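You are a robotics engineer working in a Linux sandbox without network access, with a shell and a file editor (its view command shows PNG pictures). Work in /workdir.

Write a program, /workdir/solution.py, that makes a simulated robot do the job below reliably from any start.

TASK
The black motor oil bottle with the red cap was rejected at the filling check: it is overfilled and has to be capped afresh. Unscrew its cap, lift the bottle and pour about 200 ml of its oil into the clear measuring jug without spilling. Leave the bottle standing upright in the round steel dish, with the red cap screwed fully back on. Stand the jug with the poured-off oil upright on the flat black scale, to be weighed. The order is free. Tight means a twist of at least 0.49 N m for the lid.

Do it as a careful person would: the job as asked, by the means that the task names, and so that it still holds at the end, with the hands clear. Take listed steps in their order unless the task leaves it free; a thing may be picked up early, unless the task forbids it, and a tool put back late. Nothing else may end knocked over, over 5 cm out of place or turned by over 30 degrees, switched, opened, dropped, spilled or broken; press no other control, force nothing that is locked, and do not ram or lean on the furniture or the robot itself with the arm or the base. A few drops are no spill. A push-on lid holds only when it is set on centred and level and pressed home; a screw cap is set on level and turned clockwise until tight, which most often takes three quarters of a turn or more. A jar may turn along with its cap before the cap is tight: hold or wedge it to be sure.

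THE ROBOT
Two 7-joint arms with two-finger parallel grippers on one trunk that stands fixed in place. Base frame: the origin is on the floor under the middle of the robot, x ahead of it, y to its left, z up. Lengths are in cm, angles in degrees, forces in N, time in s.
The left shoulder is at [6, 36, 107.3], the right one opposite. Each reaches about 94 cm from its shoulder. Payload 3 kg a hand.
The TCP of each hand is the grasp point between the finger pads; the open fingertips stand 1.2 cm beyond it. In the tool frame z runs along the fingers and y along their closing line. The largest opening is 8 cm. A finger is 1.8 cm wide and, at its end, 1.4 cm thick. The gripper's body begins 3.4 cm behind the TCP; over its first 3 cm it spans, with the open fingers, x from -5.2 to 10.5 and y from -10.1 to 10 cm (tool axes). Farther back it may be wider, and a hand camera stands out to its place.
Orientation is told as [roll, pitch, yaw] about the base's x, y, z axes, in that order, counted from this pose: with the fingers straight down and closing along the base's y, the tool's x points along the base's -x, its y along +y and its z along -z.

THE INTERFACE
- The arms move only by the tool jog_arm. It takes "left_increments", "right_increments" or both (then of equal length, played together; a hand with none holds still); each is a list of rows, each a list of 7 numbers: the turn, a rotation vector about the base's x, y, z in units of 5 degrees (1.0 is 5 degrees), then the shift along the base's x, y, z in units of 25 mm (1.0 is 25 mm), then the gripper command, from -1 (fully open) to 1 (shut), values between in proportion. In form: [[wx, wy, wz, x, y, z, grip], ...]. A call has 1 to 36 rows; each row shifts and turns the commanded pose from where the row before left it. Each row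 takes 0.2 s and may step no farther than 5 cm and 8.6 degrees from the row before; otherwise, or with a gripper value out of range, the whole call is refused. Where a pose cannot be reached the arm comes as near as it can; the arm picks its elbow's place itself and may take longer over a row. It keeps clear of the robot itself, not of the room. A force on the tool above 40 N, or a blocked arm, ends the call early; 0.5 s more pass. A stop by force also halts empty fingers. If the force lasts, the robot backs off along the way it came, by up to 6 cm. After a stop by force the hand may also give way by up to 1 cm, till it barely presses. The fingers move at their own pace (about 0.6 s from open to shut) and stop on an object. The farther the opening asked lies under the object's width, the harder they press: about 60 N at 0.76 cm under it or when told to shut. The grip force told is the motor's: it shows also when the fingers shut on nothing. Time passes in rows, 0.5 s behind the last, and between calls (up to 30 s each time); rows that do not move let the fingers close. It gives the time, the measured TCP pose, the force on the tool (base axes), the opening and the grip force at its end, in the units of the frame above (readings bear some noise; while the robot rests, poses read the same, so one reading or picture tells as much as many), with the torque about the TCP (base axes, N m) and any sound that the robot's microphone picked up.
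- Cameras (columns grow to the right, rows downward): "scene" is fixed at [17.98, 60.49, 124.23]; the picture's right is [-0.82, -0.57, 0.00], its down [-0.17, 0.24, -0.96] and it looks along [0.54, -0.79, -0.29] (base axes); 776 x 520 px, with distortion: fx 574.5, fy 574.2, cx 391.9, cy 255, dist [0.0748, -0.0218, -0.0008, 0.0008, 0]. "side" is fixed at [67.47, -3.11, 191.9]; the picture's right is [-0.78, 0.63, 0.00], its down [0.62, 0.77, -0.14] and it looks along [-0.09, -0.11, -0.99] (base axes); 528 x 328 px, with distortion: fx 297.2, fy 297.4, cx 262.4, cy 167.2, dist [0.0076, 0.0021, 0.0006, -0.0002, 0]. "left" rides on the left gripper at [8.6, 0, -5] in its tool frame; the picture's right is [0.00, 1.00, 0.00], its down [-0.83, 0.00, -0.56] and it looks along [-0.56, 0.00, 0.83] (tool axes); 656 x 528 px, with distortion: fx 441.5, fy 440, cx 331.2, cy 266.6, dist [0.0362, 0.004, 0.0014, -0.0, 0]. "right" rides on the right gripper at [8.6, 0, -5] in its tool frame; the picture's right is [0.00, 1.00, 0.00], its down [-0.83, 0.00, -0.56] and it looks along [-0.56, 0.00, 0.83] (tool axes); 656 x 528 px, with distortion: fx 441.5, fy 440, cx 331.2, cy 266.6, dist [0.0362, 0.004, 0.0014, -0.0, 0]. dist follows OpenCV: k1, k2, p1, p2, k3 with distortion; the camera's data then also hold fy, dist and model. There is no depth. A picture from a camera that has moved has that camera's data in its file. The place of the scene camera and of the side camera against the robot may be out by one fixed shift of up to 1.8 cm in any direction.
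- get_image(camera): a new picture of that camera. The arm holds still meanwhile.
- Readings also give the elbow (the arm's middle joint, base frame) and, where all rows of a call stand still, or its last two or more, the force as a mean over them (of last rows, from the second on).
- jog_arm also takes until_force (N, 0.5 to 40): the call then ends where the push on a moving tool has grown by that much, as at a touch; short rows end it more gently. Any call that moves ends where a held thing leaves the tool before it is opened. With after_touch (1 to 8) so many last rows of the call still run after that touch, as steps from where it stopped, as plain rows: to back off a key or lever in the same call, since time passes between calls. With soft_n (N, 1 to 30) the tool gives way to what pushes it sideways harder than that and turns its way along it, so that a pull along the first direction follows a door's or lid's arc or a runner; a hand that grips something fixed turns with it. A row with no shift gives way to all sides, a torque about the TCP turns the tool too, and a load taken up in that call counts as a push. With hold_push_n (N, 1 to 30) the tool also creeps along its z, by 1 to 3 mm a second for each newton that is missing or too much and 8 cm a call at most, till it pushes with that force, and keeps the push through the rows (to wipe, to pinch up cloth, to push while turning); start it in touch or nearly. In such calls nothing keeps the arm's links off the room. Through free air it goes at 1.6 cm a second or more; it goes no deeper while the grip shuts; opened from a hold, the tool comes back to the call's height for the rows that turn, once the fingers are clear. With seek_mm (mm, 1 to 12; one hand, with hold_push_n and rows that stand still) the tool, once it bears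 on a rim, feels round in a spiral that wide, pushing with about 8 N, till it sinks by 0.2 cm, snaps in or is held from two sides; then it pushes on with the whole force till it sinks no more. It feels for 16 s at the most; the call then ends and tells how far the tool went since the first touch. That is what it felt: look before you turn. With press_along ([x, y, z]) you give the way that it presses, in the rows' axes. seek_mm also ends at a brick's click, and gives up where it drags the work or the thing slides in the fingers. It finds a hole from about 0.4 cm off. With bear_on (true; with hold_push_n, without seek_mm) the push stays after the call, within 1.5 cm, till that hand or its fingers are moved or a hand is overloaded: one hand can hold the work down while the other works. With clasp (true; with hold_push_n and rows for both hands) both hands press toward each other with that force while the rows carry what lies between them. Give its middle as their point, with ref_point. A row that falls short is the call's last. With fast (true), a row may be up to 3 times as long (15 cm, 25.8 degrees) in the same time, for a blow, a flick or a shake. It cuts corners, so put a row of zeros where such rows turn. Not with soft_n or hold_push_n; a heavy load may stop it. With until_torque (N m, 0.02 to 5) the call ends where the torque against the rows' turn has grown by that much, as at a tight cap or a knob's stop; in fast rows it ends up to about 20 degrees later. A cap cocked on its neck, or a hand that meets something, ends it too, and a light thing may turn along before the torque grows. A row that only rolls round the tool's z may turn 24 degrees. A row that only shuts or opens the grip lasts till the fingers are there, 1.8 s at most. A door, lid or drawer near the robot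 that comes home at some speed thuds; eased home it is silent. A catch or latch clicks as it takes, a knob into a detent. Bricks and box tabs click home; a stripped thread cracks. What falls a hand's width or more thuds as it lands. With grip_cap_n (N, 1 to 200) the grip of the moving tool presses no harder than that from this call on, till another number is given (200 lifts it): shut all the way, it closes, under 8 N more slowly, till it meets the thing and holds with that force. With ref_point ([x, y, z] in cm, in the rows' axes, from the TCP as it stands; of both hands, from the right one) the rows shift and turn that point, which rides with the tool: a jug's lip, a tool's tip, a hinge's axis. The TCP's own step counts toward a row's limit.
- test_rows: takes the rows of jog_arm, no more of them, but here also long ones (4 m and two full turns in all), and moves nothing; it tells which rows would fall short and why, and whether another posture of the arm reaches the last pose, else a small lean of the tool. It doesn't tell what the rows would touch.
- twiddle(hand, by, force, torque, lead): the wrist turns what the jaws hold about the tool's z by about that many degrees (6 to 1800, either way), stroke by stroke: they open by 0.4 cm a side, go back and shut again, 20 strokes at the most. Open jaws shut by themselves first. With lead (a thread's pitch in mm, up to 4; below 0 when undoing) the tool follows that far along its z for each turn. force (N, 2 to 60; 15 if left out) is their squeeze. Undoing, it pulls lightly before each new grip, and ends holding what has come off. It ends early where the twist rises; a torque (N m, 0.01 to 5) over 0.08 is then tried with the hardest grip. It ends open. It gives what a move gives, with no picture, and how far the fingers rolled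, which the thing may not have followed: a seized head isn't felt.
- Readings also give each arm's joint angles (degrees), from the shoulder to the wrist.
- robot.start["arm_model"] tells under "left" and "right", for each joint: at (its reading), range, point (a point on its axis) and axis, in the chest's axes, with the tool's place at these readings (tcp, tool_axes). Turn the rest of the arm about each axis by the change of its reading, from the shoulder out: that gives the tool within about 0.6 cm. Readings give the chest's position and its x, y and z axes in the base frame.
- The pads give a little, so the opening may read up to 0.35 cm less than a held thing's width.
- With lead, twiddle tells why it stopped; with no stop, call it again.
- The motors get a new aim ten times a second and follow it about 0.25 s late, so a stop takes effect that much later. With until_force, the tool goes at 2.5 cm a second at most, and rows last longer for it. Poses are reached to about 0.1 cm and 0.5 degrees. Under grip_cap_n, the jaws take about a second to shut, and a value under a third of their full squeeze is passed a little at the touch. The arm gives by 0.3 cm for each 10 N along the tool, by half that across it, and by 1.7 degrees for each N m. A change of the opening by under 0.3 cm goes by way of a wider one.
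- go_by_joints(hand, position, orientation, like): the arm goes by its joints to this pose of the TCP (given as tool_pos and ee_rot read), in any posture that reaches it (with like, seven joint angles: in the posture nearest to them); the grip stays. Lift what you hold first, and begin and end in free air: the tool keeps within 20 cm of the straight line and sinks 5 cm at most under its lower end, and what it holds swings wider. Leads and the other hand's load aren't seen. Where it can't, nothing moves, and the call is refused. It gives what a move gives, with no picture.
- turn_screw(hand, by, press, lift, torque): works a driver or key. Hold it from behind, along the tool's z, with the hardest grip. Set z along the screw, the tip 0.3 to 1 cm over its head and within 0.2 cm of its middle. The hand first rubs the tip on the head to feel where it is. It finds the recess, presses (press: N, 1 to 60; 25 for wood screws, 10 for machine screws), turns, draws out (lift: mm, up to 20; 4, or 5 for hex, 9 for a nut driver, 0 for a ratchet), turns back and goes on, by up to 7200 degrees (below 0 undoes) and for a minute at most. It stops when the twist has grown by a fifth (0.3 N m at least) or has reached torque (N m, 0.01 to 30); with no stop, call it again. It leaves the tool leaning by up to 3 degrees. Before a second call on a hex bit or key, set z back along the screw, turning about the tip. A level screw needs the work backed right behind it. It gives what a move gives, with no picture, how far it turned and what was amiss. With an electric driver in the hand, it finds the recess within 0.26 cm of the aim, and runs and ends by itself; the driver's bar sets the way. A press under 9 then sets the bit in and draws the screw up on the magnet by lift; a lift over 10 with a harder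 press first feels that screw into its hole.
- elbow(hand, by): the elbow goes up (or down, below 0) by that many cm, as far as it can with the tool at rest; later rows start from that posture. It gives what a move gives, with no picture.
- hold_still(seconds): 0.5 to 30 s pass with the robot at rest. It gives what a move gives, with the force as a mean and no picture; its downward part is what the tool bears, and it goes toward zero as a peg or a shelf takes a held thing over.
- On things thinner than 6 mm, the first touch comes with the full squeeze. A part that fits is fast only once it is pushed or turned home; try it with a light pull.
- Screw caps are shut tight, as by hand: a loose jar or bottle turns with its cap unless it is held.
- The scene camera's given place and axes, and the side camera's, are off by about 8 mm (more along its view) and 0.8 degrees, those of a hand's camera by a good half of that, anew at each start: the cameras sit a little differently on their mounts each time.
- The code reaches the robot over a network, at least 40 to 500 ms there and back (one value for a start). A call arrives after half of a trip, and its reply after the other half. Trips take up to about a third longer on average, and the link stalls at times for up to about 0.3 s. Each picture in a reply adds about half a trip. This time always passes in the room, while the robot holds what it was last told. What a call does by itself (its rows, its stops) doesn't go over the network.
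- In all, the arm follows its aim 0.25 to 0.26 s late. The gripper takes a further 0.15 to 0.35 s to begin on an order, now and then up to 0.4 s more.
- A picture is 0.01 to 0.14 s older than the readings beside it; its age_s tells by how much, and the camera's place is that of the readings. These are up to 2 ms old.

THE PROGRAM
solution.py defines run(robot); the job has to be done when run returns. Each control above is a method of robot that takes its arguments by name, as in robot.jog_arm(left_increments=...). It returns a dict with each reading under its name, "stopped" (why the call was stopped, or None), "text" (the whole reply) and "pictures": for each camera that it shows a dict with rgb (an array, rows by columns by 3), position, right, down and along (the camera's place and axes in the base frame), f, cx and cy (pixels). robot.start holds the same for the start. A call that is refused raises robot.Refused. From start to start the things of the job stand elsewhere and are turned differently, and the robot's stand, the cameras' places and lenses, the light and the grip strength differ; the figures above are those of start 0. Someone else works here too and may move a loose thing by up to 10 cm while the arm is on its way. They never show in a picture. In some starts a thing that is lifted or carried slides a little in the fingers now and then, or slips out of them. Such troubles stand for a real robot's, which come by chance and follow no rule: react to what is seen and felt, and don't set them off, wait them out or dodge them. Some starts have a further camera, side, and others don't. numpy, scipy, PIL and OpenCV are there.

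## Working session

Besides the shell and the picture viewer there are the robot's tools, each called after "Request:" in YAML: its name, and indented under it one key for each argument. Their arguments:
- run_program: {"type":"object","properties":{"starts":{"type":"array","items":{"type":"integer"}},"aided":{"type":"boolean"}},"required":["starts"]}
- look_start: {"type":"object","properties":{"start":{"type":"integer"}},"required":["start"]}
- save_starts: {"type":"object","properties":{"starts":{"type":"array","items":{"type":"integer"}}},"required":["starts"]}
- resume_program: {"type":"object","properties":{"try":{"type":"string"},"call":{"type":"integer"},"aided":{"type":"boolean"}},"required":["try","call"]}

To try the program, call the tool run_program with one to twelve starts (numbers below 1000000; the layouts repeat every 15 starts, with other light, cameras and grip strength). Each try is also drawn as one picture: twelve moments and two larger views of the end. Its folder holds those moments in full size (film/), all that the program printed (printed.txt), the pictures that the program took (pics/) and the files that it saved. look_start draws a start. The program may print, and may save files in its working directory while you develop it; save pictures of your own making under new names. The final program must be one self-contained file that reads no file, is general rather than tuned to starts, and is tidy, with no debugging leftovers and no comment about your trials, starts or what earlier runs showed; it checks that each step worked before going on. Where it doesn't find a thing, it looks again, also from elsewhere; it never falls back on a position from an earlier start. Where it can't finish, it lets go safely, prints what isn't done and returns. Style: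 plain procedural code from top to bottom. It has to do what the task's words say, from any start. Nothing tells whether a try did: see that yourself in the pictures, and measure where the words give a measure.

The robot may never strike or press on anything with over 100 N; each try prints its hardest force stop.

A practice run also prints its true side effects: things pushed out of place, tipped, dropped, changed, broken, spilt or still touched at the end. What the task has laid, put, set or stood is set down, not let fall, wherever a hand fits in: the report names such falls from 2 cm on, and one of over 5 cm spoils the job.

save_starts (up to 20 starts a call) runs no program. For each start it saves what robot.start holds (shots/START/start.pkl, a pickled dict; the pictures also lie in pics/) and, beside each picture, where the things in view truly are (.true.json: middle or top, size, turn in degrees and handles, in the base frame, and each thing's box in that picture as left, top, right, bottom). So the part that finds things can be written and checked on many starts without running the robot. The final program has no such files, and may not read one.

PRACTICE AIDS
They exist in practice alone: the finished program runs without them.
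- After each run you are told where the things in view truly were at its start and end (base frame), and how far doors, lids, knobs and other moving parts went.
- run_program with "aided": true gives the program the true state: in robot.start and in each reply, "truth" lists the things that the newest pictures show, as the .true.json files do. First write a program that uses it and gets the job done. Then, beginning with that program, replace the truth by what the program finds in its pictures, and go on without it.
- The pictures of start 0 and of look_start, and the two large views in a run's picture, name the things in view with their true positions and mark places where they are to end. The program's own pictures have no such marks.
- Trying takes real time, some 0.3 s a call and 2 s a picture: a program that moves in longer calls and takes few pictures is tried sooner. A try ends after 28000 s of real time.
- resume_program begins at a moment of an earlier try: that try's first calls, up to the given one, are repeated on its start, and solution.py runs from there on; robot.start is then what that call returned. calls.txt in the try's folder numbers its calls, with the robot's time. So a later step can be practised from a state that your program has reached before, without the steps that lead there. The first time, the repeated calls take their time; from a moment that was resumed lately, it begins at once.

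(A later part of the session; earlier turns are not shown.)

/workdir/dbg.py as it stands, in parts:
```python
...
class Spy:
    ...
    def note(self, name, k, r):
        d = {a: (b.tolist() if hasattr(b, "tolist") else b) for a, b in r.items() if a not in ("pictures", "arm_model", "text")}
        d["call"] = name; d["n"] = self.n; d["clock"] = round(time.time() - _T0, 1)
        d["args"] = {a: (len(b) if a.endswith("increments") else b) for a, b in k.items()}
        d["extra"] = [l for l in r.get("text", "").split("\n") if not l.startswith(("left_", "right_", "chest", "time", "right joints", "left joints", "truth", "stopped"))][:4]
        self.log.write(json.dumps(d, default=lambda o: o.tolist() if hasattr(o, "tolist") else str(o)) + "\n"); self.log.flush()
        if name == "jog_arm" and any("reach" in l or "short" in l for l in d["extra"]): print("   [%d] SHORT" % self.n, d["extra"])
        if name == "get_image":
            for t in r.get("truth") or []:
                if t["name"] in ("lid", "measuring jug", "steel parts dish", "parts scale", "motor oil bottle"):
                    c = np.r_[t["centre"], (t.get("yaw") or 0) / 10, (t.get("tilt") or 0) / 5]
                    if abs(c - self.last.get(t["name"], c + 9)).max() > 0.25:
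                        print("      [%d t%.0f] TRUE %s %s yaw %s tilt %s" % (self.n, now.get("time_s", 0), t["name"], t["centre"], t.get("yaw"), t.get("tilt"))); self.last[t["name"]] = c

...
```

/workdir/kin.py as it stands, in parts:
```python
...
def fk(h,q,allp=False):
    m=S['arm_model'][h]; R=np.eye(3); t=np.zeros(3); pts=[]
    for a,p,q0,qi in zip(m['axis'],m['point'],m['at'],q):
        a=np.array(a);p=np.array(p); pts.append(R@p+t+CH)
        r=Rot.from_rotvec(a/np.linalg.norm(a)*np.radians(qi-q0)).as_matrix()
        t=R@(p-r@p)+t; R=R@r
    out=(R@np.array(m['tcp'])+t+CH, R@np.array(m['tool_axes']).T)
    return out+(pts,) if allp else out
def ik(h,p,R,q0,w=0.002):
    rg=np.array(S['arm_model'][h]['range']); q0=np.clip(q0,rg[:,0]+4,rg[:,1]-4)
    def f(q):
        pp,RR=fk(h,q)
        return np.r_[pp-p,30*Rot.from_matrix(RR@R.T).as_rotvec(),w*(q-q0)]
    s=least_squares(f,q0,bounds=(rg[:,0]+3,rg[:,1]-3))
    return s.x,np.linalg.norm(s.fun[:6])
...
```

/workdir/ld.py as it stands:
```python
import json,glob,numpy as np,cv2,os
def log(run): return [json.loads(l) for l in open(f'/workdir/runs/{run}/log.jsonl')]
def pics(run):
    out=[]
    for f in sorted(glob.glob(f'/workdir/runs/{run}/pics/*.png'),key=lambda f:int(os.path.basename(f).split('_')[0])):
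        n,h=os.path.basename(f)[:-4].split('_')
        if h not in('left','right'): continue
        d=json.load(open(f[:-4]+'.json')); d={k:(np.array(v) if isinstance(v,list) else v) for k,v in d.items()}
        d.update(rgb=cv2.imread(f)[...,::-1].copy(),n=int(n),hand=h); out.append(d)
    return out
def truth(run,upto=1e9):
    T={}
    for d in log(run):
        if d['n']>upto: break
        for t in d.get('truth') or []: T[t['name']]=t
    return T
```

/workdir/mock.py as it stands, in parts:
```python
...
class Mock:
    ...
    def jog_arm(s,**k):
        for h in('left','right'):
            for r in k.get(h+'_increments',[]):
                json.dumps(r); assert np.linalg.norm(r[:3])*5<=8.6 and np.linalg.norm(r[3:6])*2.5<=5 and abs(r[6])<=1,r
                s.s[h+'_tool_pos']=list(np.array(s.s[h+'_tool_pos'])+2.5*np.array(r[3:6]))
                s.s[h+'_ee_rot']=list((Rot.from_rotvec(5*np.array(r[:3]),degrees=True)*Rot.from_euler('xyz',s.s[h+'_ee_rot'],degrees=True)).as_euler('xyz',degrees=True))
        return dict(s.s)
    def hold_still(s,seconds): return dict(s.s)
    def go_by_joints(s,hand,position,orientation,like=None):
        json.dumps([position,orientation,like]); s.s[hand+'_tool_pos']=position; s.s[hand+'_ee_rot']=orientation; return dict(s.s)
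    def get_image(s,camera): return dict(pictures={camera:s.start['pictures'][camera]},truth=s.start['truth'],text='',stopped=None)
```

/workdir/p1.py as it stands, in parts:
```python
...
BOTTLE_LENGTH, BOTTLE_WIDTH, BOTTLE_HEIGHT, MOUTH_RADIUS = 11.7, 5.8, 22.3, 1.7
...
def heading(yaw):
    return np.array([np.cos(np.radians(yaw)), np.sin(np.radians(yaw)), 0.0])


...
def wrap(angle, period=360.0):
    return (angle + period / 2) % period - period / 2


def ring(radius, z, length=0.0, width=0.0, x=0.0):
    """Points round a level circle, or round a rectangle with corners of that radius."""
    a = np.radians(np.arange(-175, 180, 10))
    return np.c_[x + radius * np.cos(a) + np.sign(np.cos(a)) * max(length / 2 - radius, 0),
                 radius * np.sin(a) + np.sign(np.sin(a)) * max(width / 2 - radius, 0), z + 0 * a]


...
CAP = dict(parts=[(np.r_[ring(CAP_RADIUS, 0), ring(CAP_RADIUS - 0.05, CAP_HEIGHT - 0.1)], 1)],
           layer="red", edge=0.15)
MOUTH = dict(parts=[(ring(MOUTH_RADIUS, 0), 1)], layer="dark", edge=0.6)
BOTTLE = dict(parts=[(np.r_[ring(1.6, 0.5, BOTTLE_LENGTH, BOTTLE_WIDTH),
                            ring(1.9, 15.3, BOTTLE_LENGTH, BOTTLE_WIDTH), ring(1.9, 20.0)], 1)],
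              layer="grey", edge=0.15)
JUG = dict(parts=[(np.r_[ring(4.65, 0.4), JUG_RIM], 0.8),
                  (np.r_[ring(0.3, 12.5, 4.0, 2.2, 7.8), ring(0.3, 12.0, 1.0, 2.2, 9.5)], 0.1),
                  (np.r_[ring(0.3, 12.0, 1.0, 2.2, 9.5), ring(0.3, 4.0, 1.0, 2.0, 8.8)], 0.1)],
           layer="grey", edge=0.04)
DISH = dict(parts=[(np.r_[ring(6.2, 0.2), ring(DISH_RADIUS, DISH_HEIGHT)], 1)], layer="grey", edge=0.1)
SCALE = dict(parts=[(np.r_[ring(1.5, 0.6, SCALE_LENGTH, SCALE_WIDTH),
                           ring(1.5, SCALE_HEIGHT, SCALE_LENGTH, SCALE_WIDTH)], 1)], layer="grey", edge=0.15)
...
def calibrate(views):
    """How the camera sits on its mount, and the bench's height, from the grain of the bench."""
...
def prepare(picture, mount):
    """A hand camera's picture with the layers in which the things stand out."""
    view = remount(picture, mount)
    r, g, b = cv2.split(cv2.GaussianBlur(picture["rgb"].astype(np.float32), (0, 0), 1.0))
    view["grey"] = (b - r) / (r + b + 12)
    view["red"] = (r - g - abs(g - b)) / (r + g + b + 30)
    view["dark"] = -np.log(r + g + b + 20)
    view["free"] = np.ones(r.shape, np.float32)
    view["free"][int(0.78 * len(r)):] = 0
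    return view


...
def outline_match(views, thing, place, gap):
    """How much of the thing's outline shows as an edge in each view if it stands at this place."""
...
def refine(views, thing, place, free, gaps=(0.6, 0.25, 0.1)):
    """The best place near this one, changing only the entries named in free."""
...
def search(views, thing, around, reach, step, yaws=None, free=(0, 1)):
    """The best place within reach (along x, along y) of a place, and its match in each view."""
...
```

```bash
cd /workdir && cat > t7.py <<'E'
from t3 import *
from ld import *
import sys
for s in (1,2,3,4,5,6,7,8,9,12,13,14):
    run=f'009_start{s}'; P=pics(run); T=truth(run); M={}; t=time.time()
    for h,sl in(('right',slice(2,7)),('left',slice(7,12))):
        M[h]=calibrate([prepare(p,np.zeros(6)) for p in P[sl]]); print(s,h,*M[h],round(time.time()-t,1))
    pickle.dump(M,open(f'runs/{run}/M.pkl','wb'))
E
python t7.py
```

```text
1 right [-0.12 -0.08 -0.15 -0.    0.23 -0.53] 80.08613015700745 3273 0.8
1 left [ 0.16 -0.34 -0.05 -0.33 -0.37  1.07] 80.17836869796352 2124 1.6
2 right [ 0.12  0.12  0.28  0.13 -0.06  0.35] 79.93447947716089 2523 0.9
2 left [0.06 0.24 0.2  0.46 0.52 0.56] 80.15727612430113 2370 1.7
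3 right [ 0.17 -0.    0.39 -0.01 -0.05  0.52] 80.18024233706342 3473 0.8
3 left [ 0.4  -0.29  0.01  0.22 -0.1  -0.16] 80.14846332366469 2338 1.6
4 right [ 0.12 -0.28  0.44  0.12 -0.28 -0.97] 79.98553647446661 2003 0.8
4 left [-0.16  0.1  -0.15  0.17 -0.17 -0.04] 80.23471708992894 2575 1.6
5 right [ 0.49 -0.29  0.19 -0.01 -0.27  0.28] 80.13003017971141 2750 0.8
5 left [-0.07 -0.06  0.04  0.05  0.25  0.31] 80.22555198618281 3071 1.7
6 right [-0.05  0.14 -0.07 -0.08 -0.41  0.21] 80.21969130529848 2504 0.8
6 left [0.17 0.08 0.22 0.18 0.24 0.03] 80.21904331243218 2028 1.6
7 right [0.56 0.03 0.29 0.01 0.32 0.87] 80.09484256776463 2497 0.9
7 left [ 0.48 -0.09  0.18  0.09 -0.2  -0.07] 80.24915224777227 1980 1.7
8 right [ 0.02 -0.48  0.44  0.44 -0.11 -0.2 ] 80.15100485244278 2945 0.8
8 left [-0.    0.17 -0.07 -0.14  0.33  0.55] 80.25183168634622 2437 1.6
9 right [ 0.3   0.   -0.46  0.22 -0.08  0.08] 80.4047652902159 4106 0.9
9 left [-0.41  0.18  0.08  0.82 -0.15  0.75] 80.29415666349081 2701 1.7
12 right [-0.06 -0.22  0.5   0.5   0.1   1.01] 80.05916701277806 2944 0.8
12 left [-0.05 -0.02  0.11  0.61 -0.18  0.96] 80.32519673366846 2823 1.6
13 right [ 0.14 -0.1  -0.51 -0.44  0.13  0.65] 80.08616576368931 2755 0.9
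13 left [-0.46 -0.07 -0.18  0.05  0.17 -0.06] 80.34631807123517 2257 1.7
14 right [ 0.45 -0.51 -0.17  0.4   0.17 -0.34] 79.98245640412948 3128 0.8
14 left [-0.09  0.44  0.   -0.13  0.61 -0.69] 80.15376762802775 2038 1.7
```

```bash
cd /workdir && python - <<'E'
s=open('p1.py').read()
a=s.index('BOTTLE = dict'); b=s.index('JUG = dict')
s=s[:a]+'''BOTTLE = dict(parts=[(np.r_[ring(2.2, 0.5, BOTTLE_LENGTH, BOTTLE_WIDTH), ring(2.2, 13.7, 11.4, BOTTLE_WIDTH),
                            ring(1.7, 15.9, 10.6, 4.4), ring(1.9, 20.0)], 1)], layer="black", edge=0.15)
'''+s[b:]
s=s.replace('''    view["free"] = np''','''    view["black"] = np.maximum(view["grey"], -0.05 * (view["red"] < 0.15) - 9 * (view["red"] < 0.15))
    view["free"] = np''') if 0 else s
s=s.replace('''    view["free"] = np.ones''','''    view["black"] = np.where(view["red"] > 0.15, 0, view["grey"]) + 0.1 * view["dark"]
    view["free"] = np.ones''').replace("0.78 * len","0.74 * len")
open('p1.py','w').write(s)
E
cat > t8.py <<'E'
from t3 import *
from ld import *
import sys
for s in (1,2,3,4,5,6,7,8,9,12,13,14):
    run=f'009_start{s}'; P=pics(run); T=truth(run); M=pickle.load(open(f'runs/{run}/M.pkl','rb')); t=time.time()
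    V=[prepare(p,M[p['hand']][0]) for p in P]; zl,zr=M['left'][1],M['right'][1]
    j=T['measuring jug']; jt=np.r_[np.array(j['centre'])[:2]-1.37*heading(j['yaw'])[:2],80,j['yaw']]
    def rep(n,p,sc,tr,per=360):
        global t
        e=p-tr; e[3]=wrap(e[3],per); print(s,n,e,sc,round(time.time()-t,1)); t=time.time()
    rep('jug',*search(V[2:7],JUG,[70,-33,zr,0],(18,30),1.5,np.arange(0,360,10),(0,1,3)),jt)
    if 'steel parts dish' in T: dt=T['steel parts dish']['centre']
    else: dt=T['parts dish']['top']
    rep('dish',*search(V[7:12],DISH,[70,33,zl,0],(18,30),1.5),np.r_[dt[:2],80,0])
    rep('scale',*search(V[7:12],SCALE,[70,5,zl,0],(16,16),2,np.arange(-40,41,5),(0,1,3)),np.r_[T['parts scale']['centre'][:2],80,0])
    ct=np.r_[T['lid']['centre'][:2],102.2,0]
    c,sc=search(V[7:12],CAP,[72,5,zl+22.2,0],(18,18),1.2,None,(0,1,2)); rep('cap',c,sc,ct)
    for ks in ([12],[13],[12,13],[16],[14]):
        c,sc=search([V[k] for k in ks],CAP,ct+[0,0,zl-80,0],(4,4),1,None,(0,1,2) if len(ks)>1 else (0,1)); rep('  cap%s'%ks,c,sc,ct)
    for ks in ([8,9,10,11],[12,13],[13],[9,12,13,14]):
        vs=[V[k] for k in ks]; b=ct-[0,0,20.4-zl+80,0]; sc=np.array([outline_match(vs,BOTTLE,np.r_[b[:3],y],.3).sum() for y in range(-90,90,10)]); p=refine(vs,BOTTLE,np.r_[b[:3],10*np.argmax(sc)-90],(3,)); print('    yaw',ks,p[3].round(1),sc.max().round(2),np.sort(np.r_[sc[:7],sc[12:]])[-1].round(2))
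E
python t8.py > t8.out; grep -v "yaw\|  cap" t8.out; grep "  cap" t8.out | awk '{printf "%s ", $0; if (NR%5==0) print ""}' | tr -s ' ' | cut -c1-260; grep yaw t8.out | awk '{printf "%s ", $0; if (NR%4==0) print ""}' | tr -s ' '
```

```text
1 jug [-0.1   0.07  0.09  0.06] [0.79 0.81 0.54 0.59 0.62] 1.8
1 dish [-0.03 -0.03  0.18  0.  ] [0.86 0.83 0.41 0.65 0.75] 0.9
1 scale [ 0.   -0.08  0.18 -0.28] [0.3  0.53 0.61 0.61 0.59] 0.7
1 cap [-0.01  0.05  0.11  0.  ] [0.   0.19 0.95 0.97 0.99] 0.9
2 jug [ 0.23 -0.03 -0.07  0.01] [0.82 0.82 0.85 0.91 0.88] 1.8
2 dish [ 0.11 -0.11  0.16  0.  ] [0.76 0.77 0.41 0.62 0.69] 0.8
2 scale [ 0.02 -0.19  0.16 -0.33] [0.26 0.53 0.56 0.63 0.57] 0.7
2 cap [-0.01  0.02 -0.02  0.  ] [0.   0.22 0.84 0.97 0.64] 1.0
3 jug [-0.1  -0.2   0.18  0.52] [0.83 0.56 0.57 0.43 0.63] 2.0
3 dish [ 0.07 -0.14  0.15  0.  ] [0.71 0.73 0.27 0.39 0.64] 0.8
3 scale [-0.   -0.17  0.15 -0.14] [0.27 0.52 0.55 0.6  0.55] 0.7
3 cap [-0.06  0.06  0.08  0.  ] [0.   0.14 0.74 0.98 0.73] 1.0
4 jug [ 0.04  0.06 -0.01  0.11] [0.81 0.55 0.63 0.51 0.57] 1.8
4 dish [-0.12 -0.13  0.23  0.  ] [0.86 0.83 0.57 0.51 0.84] 0.8
4 scale [-0.11 -0.31  0.23 -0.39] [0.21 0.41 0.56 0.58 0.59] 0.6
4 cap [ 0.25 -0.83 -1.12  0.  ] [0.   0.   0.   0.74 0.  ] 1.1
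5 jug [ 0.01 -0.12  0.13  0.12] [0.87 0.87 0.86 0.9  0.94] 1.7
5 dish [-0.12 -0.05  0.23  0.  ] [0.88 0.89 0.   0.1  0.69] 0.8
5 scale [-0.06 -0.15  0.23 -0.28] [0.27 0.53 0.57 0.63 0.58] 0.6
5 cap [-0.04 -0.01  0.    0.  ] [0.   0.17 0.75 0.98 0.65] 1.0
6 jug [-0.06 -0.07  0.22 -0.48] [0.87 0.83 0.87 0.5  0.78] 1.7
6 dish [-0.11 -0.02  0.22  0.  ] [0.81 0.78 0.84 0.77 0.86] 0.8
6 scale [-0.06 -0.19  0.22 -0.26] [0.28 0.47 0.55 0.56 0.58] 0.6
6 cap [-0.01 -0.13 -0.1   0.  ] [0.   0.   0.53 0.96 0.56] 1.1
7 jug [-0.09  0.05  0.09  0.17] [0.39 0.81 0.23 0.54 0.88] 1.7
7 dish [-0.07 -0.03  0.25  0.  ] [0.84 0.79 0.88 0.88 0.89] 0.8
7 scale [ 0.   -0.31  0.25 -0.28] [0.19 0.39 0.56 0.6  0.58] 0.6
7 cap [ 0.12 -0.34 -0.37  0.  ] [0.   0.   0.   0.78 0.  ] 1.1
8 jug [-0.23 -0.02  0.15  0.12] [0.86 0.85 0.89 0.59 0.75] 1.8
8 dish [-0.18  0.06  0.25  0.  ] [0.88 0.87 0.88 0.88 0.86] 0.8
8 scale [-0.15 -0.22  0.25 -0.27] [0.17 0.53 0.59 0.58 0.57] 0.7
8 cap [-0.06  0.05  0.13  0.  ] [0.   0.   0.25 0.45 0.  ] 1.0
9 jug [ 0.08 -0.03  0.4  -0.35] [0.66 0.74 0.19 0.64 0.5 ] 1.8
9 dish [-0.05 -0.09  0.29  0.  ] [0.85 0.81 0.32 0.75 0.86] 0.8
9 scale [-0.05 -0.15  0.29 -0.17] [0.24 0.51 0.58 0.54 0.39] 0.7
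9 cap [-0.05  0.01  0.09  0.  ] [0.   0.21 0.98 0.58 0.51] 0.9
12 jug [-0.04  0.06  0.06  1.42] [0.83 0.47 0.55 0.49 0.83] 1.7
12 dish [0.03 0.2  0.33 0.  ] [0.44 0.56 0.   0.   0.36] 0.8
12 scale [ 0.03 -0.18  0.33 -0.13] [0.28 0.43 0.58 0.55 0.58] 0.6
12 cap [-0.04  0.02  0.24  0.  ] [0.   0.   0.38 0.97 0.52] 1.0
13 jug [ 0.04 -0.07  0.09  0.53] [0.87 0.86 0.83 0.6  0.91] 1.7
13 dish [ 0.   -0.08  0.35  0.  ] [0.87 0.85 0.56 0.88 0.88] 0.8
13 scale [ 0.01 -0.2   0.35 -0.23] [0.28 0.52 0.55 0.6  0.55] 0.6
13 cap [-0.04 -0.01  0.18  0.  ] [0.   0.04 0.71 0.98 0.67] 0.9
14 jug [  0.12  -0.23  -0.02 179.59] [0.57 0.66 0.23 0.43 0.45] 1.8
14 dish [-0.19 -0.05  0.15  0.  ] [0.75 0.72 0.77 0.75 0.76] 0.8
14 scale [-0.07 -0.3   0.15 -0.29] [0.2  0.5  0.55 0.57 0.53] 0.6
14 cap [-0.03 -0.19 -0.17  0.  ] [0.   0.   0.34 0.54 0.  ] 0.9
1 cap[12] [0. 0.1 0.18 0. ] [0.99] 0.1 1 cap[13] [ 0.06 -0.04 0.18 0. ] [0.71] 0.1 1 cap[12, 13] [0.01 0.01 0.19 0. ] [0.99 0.71] 0.3 1 cap[16] [ 0.05 -0.04 0.18 0. ] [0.71] 0.1 1 cap[14] [-0.05 0.1 0.18 0. ] [0.98] 0.1 
2 cap[12] [0.02 0.01 0.16 0. ] [0.99] 0.1 2 cap[13] [ 0.11 -0.12 0.16 0. ] [0.68] 0.1 2 cap[12, 13] [ 0.03 -0.03 0.21 0. ] [0.99 0.68] 0.2 2 cap[16] [ 0.1 -0.12 0.16 0. ] [0.68] 0.1 2 cap[14] [0.24 0.07 0.16 0. ] [0.98] 0.1 
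3 cap[12] [-0.03 0.04 0.15 0. ] [0.99] 0.1 3 cap[13] [ 0.05 -0.12 0.15 0. ] [0.69] 0.1 3 cap[12, 13] [-0.01 -0.02 0.15 0. ] [0.99 0.69] 0.3 3 cap[16] [ 0.06 -0.12 0.15 0. ] [0.7] 0.1 3 cap[14] [-0.17 -0.1 0.15 0. ] [0.98] 0.1 
4 cap[12] [-0.01 0.08 0.23 0. ] [0.99] 0.1 4 cap[13] [ 0.02 -0.15 0.23 0. ] [0.7] 0.1 4 cap[12, 13] [ 0. -0.1 0.19 0. ] [0.99 0.68] 0.3 4 cap[16] [ 0.01 -0.15 0.23 0. ] [0.69] 0.1 4 cap[14] [-0.24 -0.02 0.23 0. ] [0.98] 0.1 
5 cap[12] [-0.03 0.11 0.23 0. ] [0.99] 0.1 5 cap[13] [-0.04 -0.05 0.23 0. ] [0.68] 0.1 5 cap[12, 13] [-0.01 -0.05 0.14 0. ] [0.99 0.69] 0.2 5 cap[16] [-0.03 -0.06 0.23 0. ] [0.69] 0.1 5 cap[14] [-0.33 -0.2 0.23 0. ] [0.98] 0.1 
6 cap[12] [-0.03 0.13 0.22 0. ] [0.99] 0.1 6 cap[13] [-0.06 0.05 0.22 0. ] [0.98] 0.1 6 cap[12, 13] [-0.01 -0.16 -0.06 0. ] [0.99 0.98] 0.3 6 cap[16] [-0.05 0.06 0.22 0. ] [0.98] 0.1 6 cap[14] [-0.34 -0.19 0.22 0. ] [0.98] 0.1 
7 cap[12] [0.03 0.09 0.25 0. ] [0.99] 0.1 7 cap[13] [ 0.1 -0.11 0.25 0. ] [0.67] 0.1 7 cap[12, 13] [ 0.05 -0.02 0.24 0. ] [0.99 0.66] 0.2 7 cap[16] [ 0.09 -0.11 0.25 0. ] [0.67] 0.1 7 cap[14] [-0.3 0.04 0.25 0. ] [0.98] 0.1 
8 cap[12] [-0.05 0.14 0.25 0. ] [0.99] 0.1 8 cap[13] [-0.09 0.09 0.25 0. ] [0.7] 0.1 8 cap[12, 13] [-0.05 0.05 0.18 0. ] [0.99 0.7 ] 0.2 8 cap[16] [-0.08 0.09 0.25 0. ] [0.71] 0.1 8 cap[14] [-0.52 -0.07 0.25 0. ] [0.98] 0.1 
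9 cap[12] [-0.01 0.11 0.29 0. ] [0.99] 0.1 9 cap[13] [-0. -0.01 0.29 0. ] [0.65] 0.1 9 cap[12, 13] [ 0. -0. 0.22 0. ] [0.99 0.64] 0.2 9 cap[16] [-0.01 -0.02 0.29 0. ] [0.66] 0.1 9 cap[14] [-0.44 -0.21 0.29 0. ] [0.98] 0.1 
12 cap[12] [0.03 0.17 0.33 0. ] [0.99] 0.1 12 cap[13] [0.02 0.01 0.33 0. ] [0.67] 0.1 12 cap[12, 13] [0.04 0.02 0.23 0. ] [0.99 0.66] 0.2 12 cap[16] [ 0.03 -0.01 0.33 0. ] [0.67] 0.1 12 cap[14] [-0.5 -0.1 0.33 0. ] [0.98] 0.1 
13 cap[12] [-0.01 0.12 0.35 0. ] [0.99] 0.1 13 cap[13] [-0.01 0.01 0.35 0. ] [0.7] 0.1 13 cap[12, 13] [ 0.01 -0.02 0.27 0. ] [0.99 0.71] 0.2 13 cap[16] [-0.03 -0.01 0.35 0. ] [0.7] 0.1 13 cap[14] [-0.58 -0.19 0.35 0. ] [0.98] 0.1 
14 cap[12] [-0.06 0.01 0.15 0. ] [0.99] 0.1 14 cap[13] [ 0.01 -0.09 0.15 0. ] [0.81] 0.1 14 cap[12, 13] [-0.05 -0.03 0.2 0. ] [0.99 0.82] 0.2 14 cap[16] [ 0.02 -0.1 0.15 0. ] [0.82] 0.1 14 cap[14] [-0.09 -0.18 0.15 0. ] [0.98] 0.1 
 yaw [8, 9, 10, 11] -15.7 0.4 0.31 yaw [12, 13] 1.9 0.47 0.2 yaw [13] 1.5 0.16 0.1 yaw [9, 12, 13, 14] 4.3 0.77 0.33 
 yaw [8, 9, 10, 11] 0.8 1.47 0.61 yaw [12, 13] 1.1 0.86 0.33 yaw [13] 1.1 0.42 0.15 yaw [9, 12, 13, 14] 1.3 1.5 0.62 
 yaw [8, 9, 10, 11] 1.8 0.92 0.51 yaw [12, 13] 2.5 0.59 0.24 yaw [13] 2.3 0.26 0.1 yaw [9, 12, 13, 14] 5.2 1.02 0.52 
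 yaw [8, 9, 10, 11] -0.4 0.84 0.46 yaw [12, 13] 1.1 0.66 0.3 yaw [13] 1.3 0.31 0.12 yaw [9, 12, 13, 14] 1.1 1.01 0.44 
 yaw [8, 9, 10, 11] 0.4 1.39 0.55 yaw [12, 13] -1.0 0.8 0.26 yaw [13] -0.4 0.33 0.09 yaw [9, 12, 13, 14] -0.9 1.37 0.6 
 yaw [8, 9, 10, 11] 0.9 1.27 0.56 yaw [12, 13] -1.5 0.88 0.39 yaw [13] 0.6 0.46 0.27 yaw [9, 12, 13, 14] 1.3 1.42 0.67 
 yaw [8, 9, 10, 11] -0.4 1.27 0.61 yaw [12, 13] -1.0 0.94 0.37 yaw [13] 1.8 0.43 0.14 yaw [9, 12, 13, 14] 1.9 1.46 0.52 
 yaw [8, 9, 10, 11] -2.1 0.96 0.44 yaw [12, 13] 1.2 0.72 0.31 yaw [13] 1.2 0.3 0.14 yaw [9, 12, 13, 14] 1.5 1.29 0.59 
 yaw [8, 9, 10, 11] 28.5 0.62 0.55 yaw [12, 13] 3.2 0.65 0.33 yaw [13] 2.2 0.28 0.12 yaw [9, 12, 13, 14] 3.4 1.09 0.53 
 yaw [8, 9, 10, 11] 1.4 1.03 0.5 yaw [12, 13] 1.7 0.64 0.26 yaw [13] 1.8 0.28 0.13 yaw [9, 12, 13, 14] 1.8 1.09 0.43 
 yaw [8, 9, 10, 11] 0.3 1.25 0.52 yaw [12, 13] 2.0 0.69 0.23 yaw [13] 1.9 0.28 0.08 yaw [9, 12, 13, 14] 2.0 1.21 0.54 
 yaw [8, 9, 10, 11] -0.7 0.8 0.39 yaw [12, 13] 1.7 0.66 0.26 yaw [13] -1.5 0.29 0.12 yaw [9, 12, 13, 14] -1.5 1.12 0.57 
```

```bash
cd /workdir
cat > p1.py <<'E'
"""Pours 200 ml of oil from the bottle into the jug, recaps the bottle and puts both away."""
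import cv2
import numpy as np
from scipy.optimize import least_squares, minimize
from scipy.spatial.transform import Rotation

# Lengths are in cm, angles in degrees, forces in N. A place is [x, y, z of the foot, yaw].
BOTTLE_LENGTH, BOTTLE_WIDTH, MOUTH_HEIGHT, MOUTH_RADIUS = 11.7, 5.8, 21.0, 1.7
CAP_RADIUS, CAP_HEIGHT, CAP_FOOT = 2.0, 2.2, 20.4
JUG_RADIUS, JUG_HEIGHT, JUG_TAPER = 5.95, 14.5, 4.9
DISH_RADIUS, DISH_HEIGHT, DISH_FLOOR = 7.4, 4.2, 1.4
SCALE_LENGTH, SCALE_WIDTH, SCALE_HEIGHT, PAN_OFFSET = 22.0, 17.0, 1.8, 1.8
OIL_WEIGHT = 9.81 * 0.87e-3    # of one ml
PORTION = 200 * OIL_WEIGHT
UP = np.array([0.0, 0.0, 1.0])


# ---------------------------------------------------------------- shapes

def turn(axes, angles):
    return Rotation.from_euler(axes, angles, degrees=True).as_matrix()


def heading(yaw):
    return np.array([np.cos(np.radians(yaw)), np.sin(np.radians(yaw)), 0.0])


def bearing(vector):
    return np.degrees(np.arctan2(vector[1], vector[0]))


def wrap(angle, period=360.0):
    return (angle + period / 2) % period - period / 2


def apart(a, b):
    """The distance of two points or places, seen from above."""
    return np.hypot(a[0] - b[0], a[1] - b[1])


def ring(radius, z, length=0.0, width=0.0, x=0.0):
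    """Points round a level circle, or round a rectangle with corners of that radius."""
    a = np.radians(np.arange(-175, 180, 10))
    return np.c_[x + radius * np.cos(a) + np.sign(np.cos(a)) * max(length / 2 - radius, 0),
                 radius * np.sin(a) + np.sign(np.sin(a)) * max(width / 2 - radius, 0), z + 0 * a]


def stand(points, place):
    cos, sin, _ = heading(place[3])
    return points @ np.array([[cos, sin, 0], [-sin, cos, 0], [0, 0, 1]]) + place[:3]


SPOUT = 1.2 * np.exp(-((180 - abs(np.arange(-175, 180, 10))) / 25) ** 2)
JUG_RIM = ring(1.0, JUG_HEIGHT) * np.c_[JUG_RADIUS + SPOUT, JUG_RADIUS + SPOUT, 1 + 0 * SPOUT]

# Each thing: its convex parts with their weights, the picture layer that shows it, the step in
# that layer which counts as a clear edge, the search's spacing and the match that is trusted.
# The cap and the mouth are placed by the foot of the bottle under them.
CAP = dict(name="cap", layer="red", edge=0.15, spacing=1.0, trusted=0.5,
           parts=[(np.r_[ring(CAP_RADIUS, CAP_FOOT), ring(CAP_RADIUS - 0.05, CAP_FOOT + CAP_HEIGHT - 0.1)], 1)])
MOUTH = dict(name="bottle's mouth", layer="dark", edge=0.6, spacing=0.7, trusted=0.6,
             parts=[(ring(MOUTH_RADIUS, MOUTH_HEIGHT), 1)])
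BOTTLE = dict(name="bottle", layer="black", edge=0.15,
              parts=[(np.r_[ring(2.2, 0.5, BOTTLE_LENGTH, BOTTLE_WIDTH), ring(2.2, 13.7, 11.4, BOTTLE_WIDTH),
                            ring(1.7, 15.9, 10.6, 4.4), ring(1.9, 20.0)], 1)])
JUG = dict(name="jug", layer="grey", edge=0.04, spacing=1.5, trusted=0.45, yaws=np.arange(0, 360, 10),
           parts=[(np.r_[ring(4.65, 0.4), JUG_RIM], 0.8),
                  (np.r_[ring(0.3, 12.5, 4.0, 2.2, 7.8), ring(0.3, 12.0, 1.0, 2.2, 9.5)], 0.1),
                  (np.r_[ring(0.3, 12.0, 1.0, 2.2, 9.5), ring(0.3, 4.0, 1.0, 2.0, 8.8)], 0.1)])
DISH = dict(name="dish", layer="grey", edge=0.1, spacing=1.5, trusted=0.5,
            parts=[(np.r_[ring(6.2, 0.2), ring(DISH_RADIUS, DISH_HEIGHT)], 1)])
SCALE = dict(name="scale", layer="grey", edge=0.15, spacing=2.0, trusted=0.4, yaws=np.arange(-45, 46, 5),
             parts=[(np.r_[ring(1.5, 0.6, SCALE_LENGTH, SCALE_WIDTH),
                           ring(1.5, SCALE_HEIGHT, SCALE_LENGTH, SCALE_WIDTH)], 1)])


# ---------------------------------------------------------------- cameras

def camera_axes(view):
    return np.array([view["right"], view["down"], view["along"]], float)


def project(view, points):
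    local = (points - view["position"]) @ camera_axes(view).T
    x, y = (local[:, :2] / np.maximum(local[:, 2:], 1.0)).T
    k1, k2, p1, p2, k3 = view["dist"]
    r = np.minimum(x * x + y * y, 1.5)
    k = 1 + r * (k1 + r * (k2 + r * k3))
    return np.c_[view["f"] * (x * k + 2 * p1 * x * y + p2 * (r + 2 * x * x)) + view["cx"],
                 view["fy"] * (y * k + p1 * (r + 2 * y * y) + 2 * p2 * x * y) + view["cy"]]


def rays(view, pixels):
    """Lines of sight through these pixels, in the camera's own axes."""
    matrix = np.array([[view["f"], 0, view["cx"]], [0, view["fy"], view["cy"]], [0, 0, 1]])
    flat = cv2.undistortPoints(np.reshape(pixels, (-1, 1, 2)).astype(float), matrix, np.array(view["dist"], float))
    return np.c_[flat[:, 0], np.ones(len(flat))]


def on_level(view, sights, z):
    lines = sights @ camera_axes(view)
    return view["position"] + lines * (z - view["position"][2]) / np.minimum(lines[:, 2:], -1e-3)


def remount(view, mount):
    """The view with its camera turned and shifted on its mount."""
    axes = camera_axes(view)
    right, down, along = Rotation.from_rotvec(mount[:3], degrees=True).as_matrix() @ axes
    return dict(view, position=view["position"] + mount[3:6] @ axes, right=right, down=down, along=along)


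def calibrate(views):
    """How the camera sits on its mount and how high the bench is, from the bench's grain."""
    sift = cv2.SIFT_create(2500, contrastThreshold=0.012)
    spots = []
    for view in views:
        keys, looks = sift.detectAndCompute(cv2.cvtColor(view["rgb"], cv2.COLOR_RGB2GRAY), view["free"])
        spots.append((rays(view, np.array([key.pt for key in keys]) - 0.25), looks))
    pairs = []
    for i in range(len(views)):
        for j in range(i):
            found = cv2.BFMatcher().knnMatch(spots[i][1], spots[j][1], k=2)
            found = [a for a, b in found if a.distance < 0.75 * b.distance]
            pairs.append((i, j, spots[i][0][[m.queryIdx for m in found]], spots[j][0][[m.trainIdx for m in found]]))

    def gaps(x):
        moved = [remount(view, x) for view in views]
        return np.concatenate([on_level(moved[i], a, x[6]) - on_level(moved[j], b, x[6])
                               for i, j, a, b in pairs])[:, :2]

    x = max((np.r_[np.zeros(6), z] for z in np.arange(60, 100, 0.5)),
            key=lambda x: np.exp(-(gaps(x) ** 2).sum(1) / 4).sum())
    for limit in (3.0, 1.0, 0.4):
        close = np.linalg.norm(gaps(x), axis=1) < limit
        x = least_squares(lambda x: np.r_[gaps(x)[close].ravel(), 0.3 * x[:6]], x,
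                          loss="soft_l1", f_scale=limit / 6).x
    return x[:6], x[6], close.sum()


def prepare(picture, mount):
    """A hand camera's picture with the layers in which things stand out; the fingers are left out."""
    view = remount(picture, mount)
    r, g, b = cv2.split(cv2.GaussianBlur(picture["rgb"].astype(np.float32), (0, 0), 1.0))
    view["grey"] = (b - r) / (r + b + 12)
    view["red"] = (r - g - abs(g - b)) / (r + g + b + 30)
    view["dark"] = -np.log(r + g + b + 20)
    view["black"] = np.where(view["red"] > 0.15, 0, view["grey"]) + 0.1 * view["dark"]
    view["free"] = np.ones(r.shape, np.uint8)
    view["free"][int(0.74 * len(r)):] = 0
    return view


def hide(view, points):
    """Leaves out the part of the view that a convex body covers."""
    points = points[(points - view["position"]) @ view["along"] > 2]
    if len(points):
        hull = cv2.convexHull(project(view, points).astype(np.int32))
        cv2.fillConvexPoly(view["free"], hull, 0)
        cv2.polylines(view["free"], [hull], True, 0, 16)


# ---------------------------------------------------------------- fitting outlines

def outline_match(views, thing, place, gap=0.3):
    """How much of the thing's outline shows as an edge in each view if it stands at this place."""
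    scores = np.zeros(len(views))
    for points, weight in thing["parts"]:
        points = stand(points, place)
        middle = points.mean(0)
        for k, view in enumerate(views):
            depth = (middle - view["position"]) @ view["along"]
            if depth < 0.55 * np.linalg.norm(middle - view["position"]):
                continue
            hull = cv2.convexHull(project(view, points).astype(np.float32))[:, 0]
            hull = np.append(hull, hull[:1], axis=0).astype(float).view(complex)[:, 0]
            walked = np.append(0, np.cumsum(abs(np.diff(hull))))
            line = np.interp(np.linspace(0, walked[-1], 161), walked, hull)
            outward = -1j * np.diff(line) / (abs(np.diff(line)) + 1e-9) * max(gap * view["f"] / depth, 1.5)
            spots = (line[1:] + line[:-1]) / 2 + np.outer([-1, 1], outward)
            u, v = spots.real.astype(np.float32), spots.imag.astype(np.float32)
            inside, outside = cv2.remap(view[thing["layer"]], u, v, cv2.INTER_LINEAR)
            free = cv2.remap(view["free"], u, v, cv2.INTER_NEAREST).min(0)
            scores[k] += weight * np.mean(free * np.tanh((inside - outside) / thing["edge"]))
    return scores


def best(views, thing, places):
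    return max(places, key=lambda place: outline_match(views, thing, place).sum())


def refine(views, thing, place, loose=(0, 1), gaps=(0.6, 0.25, 0.1)):
    """The best place near this one, changing only the entries named in loose."""
    place = np.array(place, float)
    basis = np.diag([1.0, 1.0, 1.0, 8.0])[list(loose)]
    for gap in gaps:
        simplex = np.vstack([np.zeros(len(loose)), gap * np.eye(len(loose))])
        step = minimize(lambda d: -outline_match(views, thing, place + d @ basis, gap).sum(), simplex[0],
                        method="Nelder-Mead", options=dict(initial_simplex=simplex, xatol=0.01, fatol=1e-3)).x
        place += step @ basis
    return place


def search(views, thing, around, reach=(12, 12), loose=(0, 1)):
    """The best place within reach (along x, along y) of a place, and its match in each view."""
    body, spacing = dict(thing, parts=thing["parts"][:1]), thing["spacing"]
    xs, ys = (np.arange(-(r // spacing), r // spacing + 1) * spacing for r in reach)
    grid = np.array([[x, y, 0, 0] for x in xs for y in ys]) + around
    scores = np.array([outline_match(views, body, place, spacing).sum() for place in grid])
    found = []
    for _ in range(4):
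        place = grid[scores.argmax()]
        scores[np.linalg.norm(grid - place, axis=1) < 2.5 * spacing] = -np.inf
        place = refine(views, body, place, gaps=(spacing, spacing / 2))
        if "yaws" in thing:
            turned = sorted((np.r_[place[:3], yaw] for yaw in thing["yaws"]),
                            key=lambda p: -outline_match(views, thing, p, 0.6).sum())
            found += [refine(views, thing, p, loose + (3,)) for p in turned[:3]]
        else:
            found.append(refine(views, thing, place, loose))
    place = best(views, thing, found)
    return place, outline_match(views, thing, place)
E
cat > p2.py <<'E'


# ---------------------------------------------------------------- moving

# Tool axes with the fingers down, and with the fingers ahead and the camera on top.
DOWN = np.diag([-1.0, 1.0, -1.0])
LEVEL = np.array([[0.0, 0.0, 1.0], [0.0, -1.0, 0.0], [1.0, 0.0, 0.0]])
CAMERA, CAMERA_TILT = np.array([8.6, 0.0, -5.0]), 34.2
HAND = (np.r_[ring(1, 1.2, 2, 11), ring(1, -3.4, 7, 20), ring(1, -10, 7, 20)],
        np.r_[ring(2, -3.4, 13, 8, 4), ring(2, -10, 13, 8, 4), ring(6, -12), ring(6, -30)])
SHOULDER = dict(left=np.array([6.0, 36.0, 107.3]), right=np.array([6.0, -36.0, 107.3]))
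PARK = dict(left=np.array([55.0, 32.0, 120.0]), right=np.array([50.0, -28.0, 120.0]))
WRIST_RANGE = (-209, 119)
STILL = np.zeros(3)

now = {}                               # the newest readings
grips = dict(left=-1.0, right=-1.0)    # the gripper commands that stand
loads = dict(left=None, right=None)    # what each hand holds
mounts = {}                            # how each hand camera sits
bench = {}                             # the bench's height as each hand measures it
places = {}                            # where each thing was last seen
oil = {}                               # weights of the open bottle, and the tilt last poured at


class Trouble(Exception):
    """A step has not worked."""


def expect(fact, otherwise):
    if not fact:
        raise Trouble(otherwise)


def pose(hand):
    return np.array(now[hand + "_tool_pos"]), turn("xyz", now[hand + "_ee_rot"]) @ DOWN


def upright(yaw):
    return turn("z", yaw) @ DOWN


def jog(robot, hand, steps, **options):
    """Plays steps of (turn, shift); tells why they were stopped, or None."""
    rows = [[float(n) for n in (*spin / 5, *shift / 2.5, grips[hand])] for spin, shift in steps]
    for first in range(0, len(rows), 36):
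        now.update(robot.jog_arm(**{hand + "_increments": rows[first:first + 36]}, **options))
        if now["stopped"]:
            break
    return now["stopped"]


def move(robot, hand, position, axes=None, step=3.5, spin=8.0, **options):
    """Goes straight toward a pose, turning the way round that the wrist allows."""
    here, facing = pose(hand)
    twist = Rotation.from_matrix((facing if axes is None else axes) @ facing.T).as_rotvec(degrees=True)
    wrist = now[hand + "_joint angles"][6] + twist @ facing[:, 2] * (1 if hand == "right" else -1)
    if np.linalg.norm(twist) > 100 and not WRIST_RANGE[0] < wrist < WRIST_RANGE[1]:
        twist *= 1 - 360 / np.linalg.norm(twist)
    count = int(max(1, np.ceil(np.linalg.norm(position - here) / step), np.ceil(np.linalg.norm(twist) / spin)))
    return jog(robot, hand, [(twist / count, (position - here) / count)] * count, **options)


def travel(robot, hand, position, axes=None, **options):
    """A move through free air."""
    stopped = move(robot, hand, position, axes, **options)
    expect(not stopped, f"the {hand} hand was stopped: {stopped}")


def arrive(robot, hand, position, axes, **options):
    """A move through free air that has to end right at its pose."""
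    travel(robot, hand, position, axes, **options)
    travel(robot, hand, position, axes, step=1, spin=3)
    expect(np.linalg.norm(pose(hand)[0] - position) < 0.6, f"the {hand} hand does not reach its place")


def rise(robot, hand, z):
    """Goes straight up to this height unless the hand is above it."""
    here = pose(hand)[0]
    if here[2] < z - 0.5:
        travel(robot, hand, np.r_[here[:2], z], step=2)


def repose(robot, position, orientation, joints):
    """Brings the empty right arm into another posture."""
    now.update(robot.go_by_joints(hand="right", position=position, orientation=orientation, like=joints))
    expect(not now["stopped"], f"the right arm was stopped: {now['stopped']}")


def fingers(robot, hand, opening):
    grips[hand] = 1 - opening / 4
    jog(robot, hand, [(STILL, STILL)])
    return now[hand + "_opening"]


def weigh(robot, hand, seconds):
    now.update(robot.hold_still(seconds=seconds))
    return -now[hand + "_mean force"][2]


# ---------------------------------------------------------------- holding

def grasp(robot, hand, thing, place, width):
    """Shuts the hand on a thing and notes how it lies in the hand and where it was taken from."""
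    expect(abs(fingers(robot, hand, 0) - width) < 0.4, f"the {hand} hand has not gripped the {thing['name']}")
    position, axes = pose(hand)
    loads[hand] = dict(thing=thing, width=width, rest=(position, axes),
                       shape=(stand(thing["parts"][0][0], place) - position) @ axes)


def holds(hand):
    return loads[hand] is not None and abs(now[hand + "_opening"] - loads[hand]["width"]) < 0.4


def carry(robot, hand, position, axes, step=1.5, spin=3.0):
    move(robot, hand, position, axes, step, spin)
    expect(holds(hand), f"the {loads[hand]['thing']['name']} has slipped out of the fingers")
    expect(not now["stopped"], f"the {hand} hand was stopped: {now['stopped']}")


def touch_down(robot, hand, position, axes, force):
    """Lowers the load till it stands; tells how far above the expected height that was."""
    move(robot, hand, position - 3 * UP, axes, step=0.2, until_force=force)
    expect(holds(hand), f"the {loads[hand]['thing']['name']} has slipped out of the fingers")
    expect(now["stopped"], f"the {loads[hand]['thing']['name']} has met nothing to stand on")
    return pose(hand)[0][2] - position[2]


def let_go(robot, hand, opening=8.0):
    """Opens the hand and draws it back along its fingers."""
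    fingers(robot, hand, opening)
    loads[hand] = None
    position, axes = pose(hand)
    travel(robot, hand, position - 7 * axes[:, 2], step=2)


# ---------------------------------------------------------------- looking

def look(robot, hand):
    """A picture from a hand's camera, without what the hands and their loads cover."""
    now.update(robot.hold_still(seconds=0.5))
    view = prepare(robot.get_image(camera=hand)["pictures"][hand], mounts.get(hand, np.zeros(6)))
    for side, load in loads.items():
        position, axes = pose(side)
        for shape in HAND if side != hand else ():
            hide(view, shape @ axes.T + position)
        if load and (side == hand or load.get("lifted")):
            hide(view, load["shape"] @ axes.T + position)
    return view


def look_at(robot, hand, spot, distance, yaw, tilt):
    """A picture of a spot from this distance, the camera leaning by tilt toward the heading yaw."""
    axes = turn("yz", [CAMERA_TILT - tilt, yaw]) @ DOWN
    eye = np.array(spot[:3]) + distance * turn("yz", [-tilt, yaw]) @ UP
    travel(robot, hand, eye - axes @ CAMERA, axes)
    return look(robot, hand)


def find(robot, hand, thing, views=(), reach=(12, 12)):
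    """Finds a thing round the place where it is thought to be, from further sides if need be."""
    guess = np.r_[places[thing["name"]][:2], bench[hand], places[thing["name"]][3]]
    side = 1 if hand == "right" else -1
    for y, distance, yaw, tilt in ((0, 46, 20, 18), (0, 48, -30, 24), (0, 48, 90, 12), (14, 52, 0, 20), (-14, 52, 0, 20)):
        views = views or [look_at(robot, hand, guess + [0, y, 3, 0], distance, side * yaw, tilt)]
        place, scores = search(views, thing, guess, reach)
        note("find", thing, place, scores)
        if scores.max() > thing["trusted"]:
            places[thing["name"]] = place
            return place
        views, reach = (), np.maximum(reach, 18)
    raise Trouble(f"the {thing['name']} is not to be seen")


def find_bottle(robot, top):
    """Finds the standing bottle by its cap or its mouth, with the left camera."""
    guess = places["bottle"]
    for distance, yaws in ((31, (-80, -40)), (31, (-15, -60)), (42, (-90, -30)), (50, (0, -60))):
        views = [look_at(robot, "left", guess[:3] + 17 * UP, distance, yaw, 34) for yaw in yaws]
        place, scores = search(views, top, guess, (distance / 2.5,) * 2, loose=(0, 1, 2))
        note("find_bottle", top, place, scores)
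        if scores.min() > top["trusted"] and -1 < place[2] - bench["left"] < SCALE_HEIGHT + 1:
            place = best(views, BOTTLE, [np.r_[place[:3], yaw] for yaw in range(-90, 90, 5)])
            places["bottle"] = refine(views, BOTTLE, place, loose=(3,))
            note("bottle", BOTTLE, places["bottle"], outline_match(views, BOTTLE, places["bottle"]))
            return places["bottle"]
    raise Trouble("the bottle is not to be seen standing")


def has_moved(view, thing, place):
    """Whether a new view shows the thing clearly elsewhere; if so, its place is noted anew."""
    there = outline_match([view], thing, refine([view], thing, place, gaps=(0.4, 0.2)))[0]
    elsewhere, scores = search([view], thing, place)
    note("has_moved %.2f" % there, thing, elsewhere, scores)
    moved = apart(elsewhere, place) > 1.2 and scores[0] > max(0.4 * thing["trusted"], 0.95 * there)
    if moved:
        places["bottle" if thing in (CAP, MOUTH) else thing["name"]] = elsewhere
    return moved
E
python - <<'E'
import sys; sys.path.insert(0,'/workdir')
from kin import *
from p1 import turn,UP,bearing
np.set_printoptions(precision=1,suppress=True,linewidth=150)
DOWN=np.diag([-1.,1,-1]); CAM=np.array([8.6,0,-5.])
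LEVEL=side()
for J in ([75.5,-48.4],[59,-43],[72.5,-16.6],[76,-19],[66,-45],[64,-37],[72,-27]):
    J=np.r_[J,80.]
    yaw=bearing(J-[68,30,0]); tilt=76
    R=turn('yz',[34.2-tilt,yaw])@DOWN; eye=J+5*UP+47*turn('yz',[-tilt,yaw])@UP; p=eye-R@CAM
    q,e=ik('left',p,R,np.array([20,20,0,80,-30,80,-60.]))
    y=bearing(J-[6,-36,0])-33; Rr=turn('xz',[81,y])@LEVEL; f=turn('z',y)@LEVEL
    pr=J+20*UP-2.5*f[:,1]-1.3*f[:,2]-Rr@[11.7,1.6,2.95]
    qr,er=ik('right',pr,Rr,np.array([45,36,-5,110,-132,64,60.])); pts=fk('right',qr,True)[2]
    print(J,'eye',eye,'tcp',p,q,round(e,2),'\n     right',pr,qr,round(er,2),'elbow',pts[3],'wrist',pts[5],pts[6])
E
```

```text
[ 75.5 -48.4  80. ] eye [71.2 -3.  96.4] tcp [ 72.1 -12.7  98.4] [  8.   50.4  35.4  75.3  13.5  36.5 -67.3] 0.0 
     right [ 82.2 -35.1  99.8] [  23.1   37.4  -14.9   98.1 -111.7   59.7   44.3] 0.0 elbow [ 30.3 -27.9 127.6] wrist [ 63.5 -24.7 106.8] [ 74.9 -28.2  99.8]
[ 59. -43.  80.] eye [64.6  2.3 96.4] tcp [63.4 -7.4 98.4] [  0.4  34.2  36.6  98.9  30.4  39.3 -89.7] 0.0 
     right [ 65.1 -29.4  99.8] [  36.7   16.2  -14.7  131.9 -111.3   72.8   52.8] 0.0 elbow [ 20.4 -27.8 135.4] wrist [ 46.6 -19.1 107.5] [ 57.5 -22.9  99.8]
[ 72.5 -16.6  80. ] eye [68.1 28.8 96.4] tcp [69.1 19.1 98.4] [  -3.3   21.6   11.2  108.2   49.    52.1 -109.4] 0.0 
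     right [72.5 -1.7 99.8] [  41.8   34.6   -4.7  101.6 -115.6   64.6   43.7] 0.0 elbow [ 24.9 -20.  128.7] wrist [ 51.2  -0.8 106.8] [63.   1.2 99.8]
[ 76. -19.  80.] eye [68.7 26.  96.4] tcp [70.2 16.4 98.4] [  -2.8   23.1   14.3  107.    49.2   47.  -104.7] 0.0 
     right [76.7 -4.1 99.8] [  38.3   38.5   -5.3   95.  -115.    62.4   41.7] 0.0 elbow [ 26.9 -20.4 126.9] wrist [ 55.4  -2.5 106.6] [67.3 -0.8 99.8]
[ 66. -45.  80.] eye [67.2  0.6 96.4] tcp [67.  -9.2 98.4] [  0.7  40.8  38.7  91.5  21.8  36.3 -79.7] 0.0 
     right [ 72.3 -31.5  99.8] [  32.1   24.6  -16.2  119.  -112.5   66.9   50.3] 0.0 elbow [ 24.5 -27.1 132.7] wrist [ 53.8 -21.1 107.3] [ 64.8 -24.8  99.8]
[ 64. -37.  80.] eye [66.7  8.5 96.4] tcp [66.1 -1.2 98.4] [ -0.6  30.8  30.4 100.6  36.7  42.  -95. ] 0.0 
     right [ 68.5 -22.8  99.8] [  37.9   21.1  -12.4  124.  -112.9   70.    51. ] 0.0 elbow [ 22.  -25.8 133.9] wrist [ 48.9 -14.8 107.4] [ 60.2 -17.2  99.8]
[ 72. -27.  80.] eye [68.8 18.5 96.4] tcp [69.5  8.8 98.4] [  -2.3   26.7   21.5  103.4   44.1   44.9 -100.5] 0.0 
     right [ 74.3 -12.2  99.8] [  38.    31.3   -8.6  107.3 -114.5   65.1   46.1] 0.0 elbow [ 25.2 -22.6 130.1] wrist [ 53.4  -8.  107. ] [65.2 -8.  99.8]
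```

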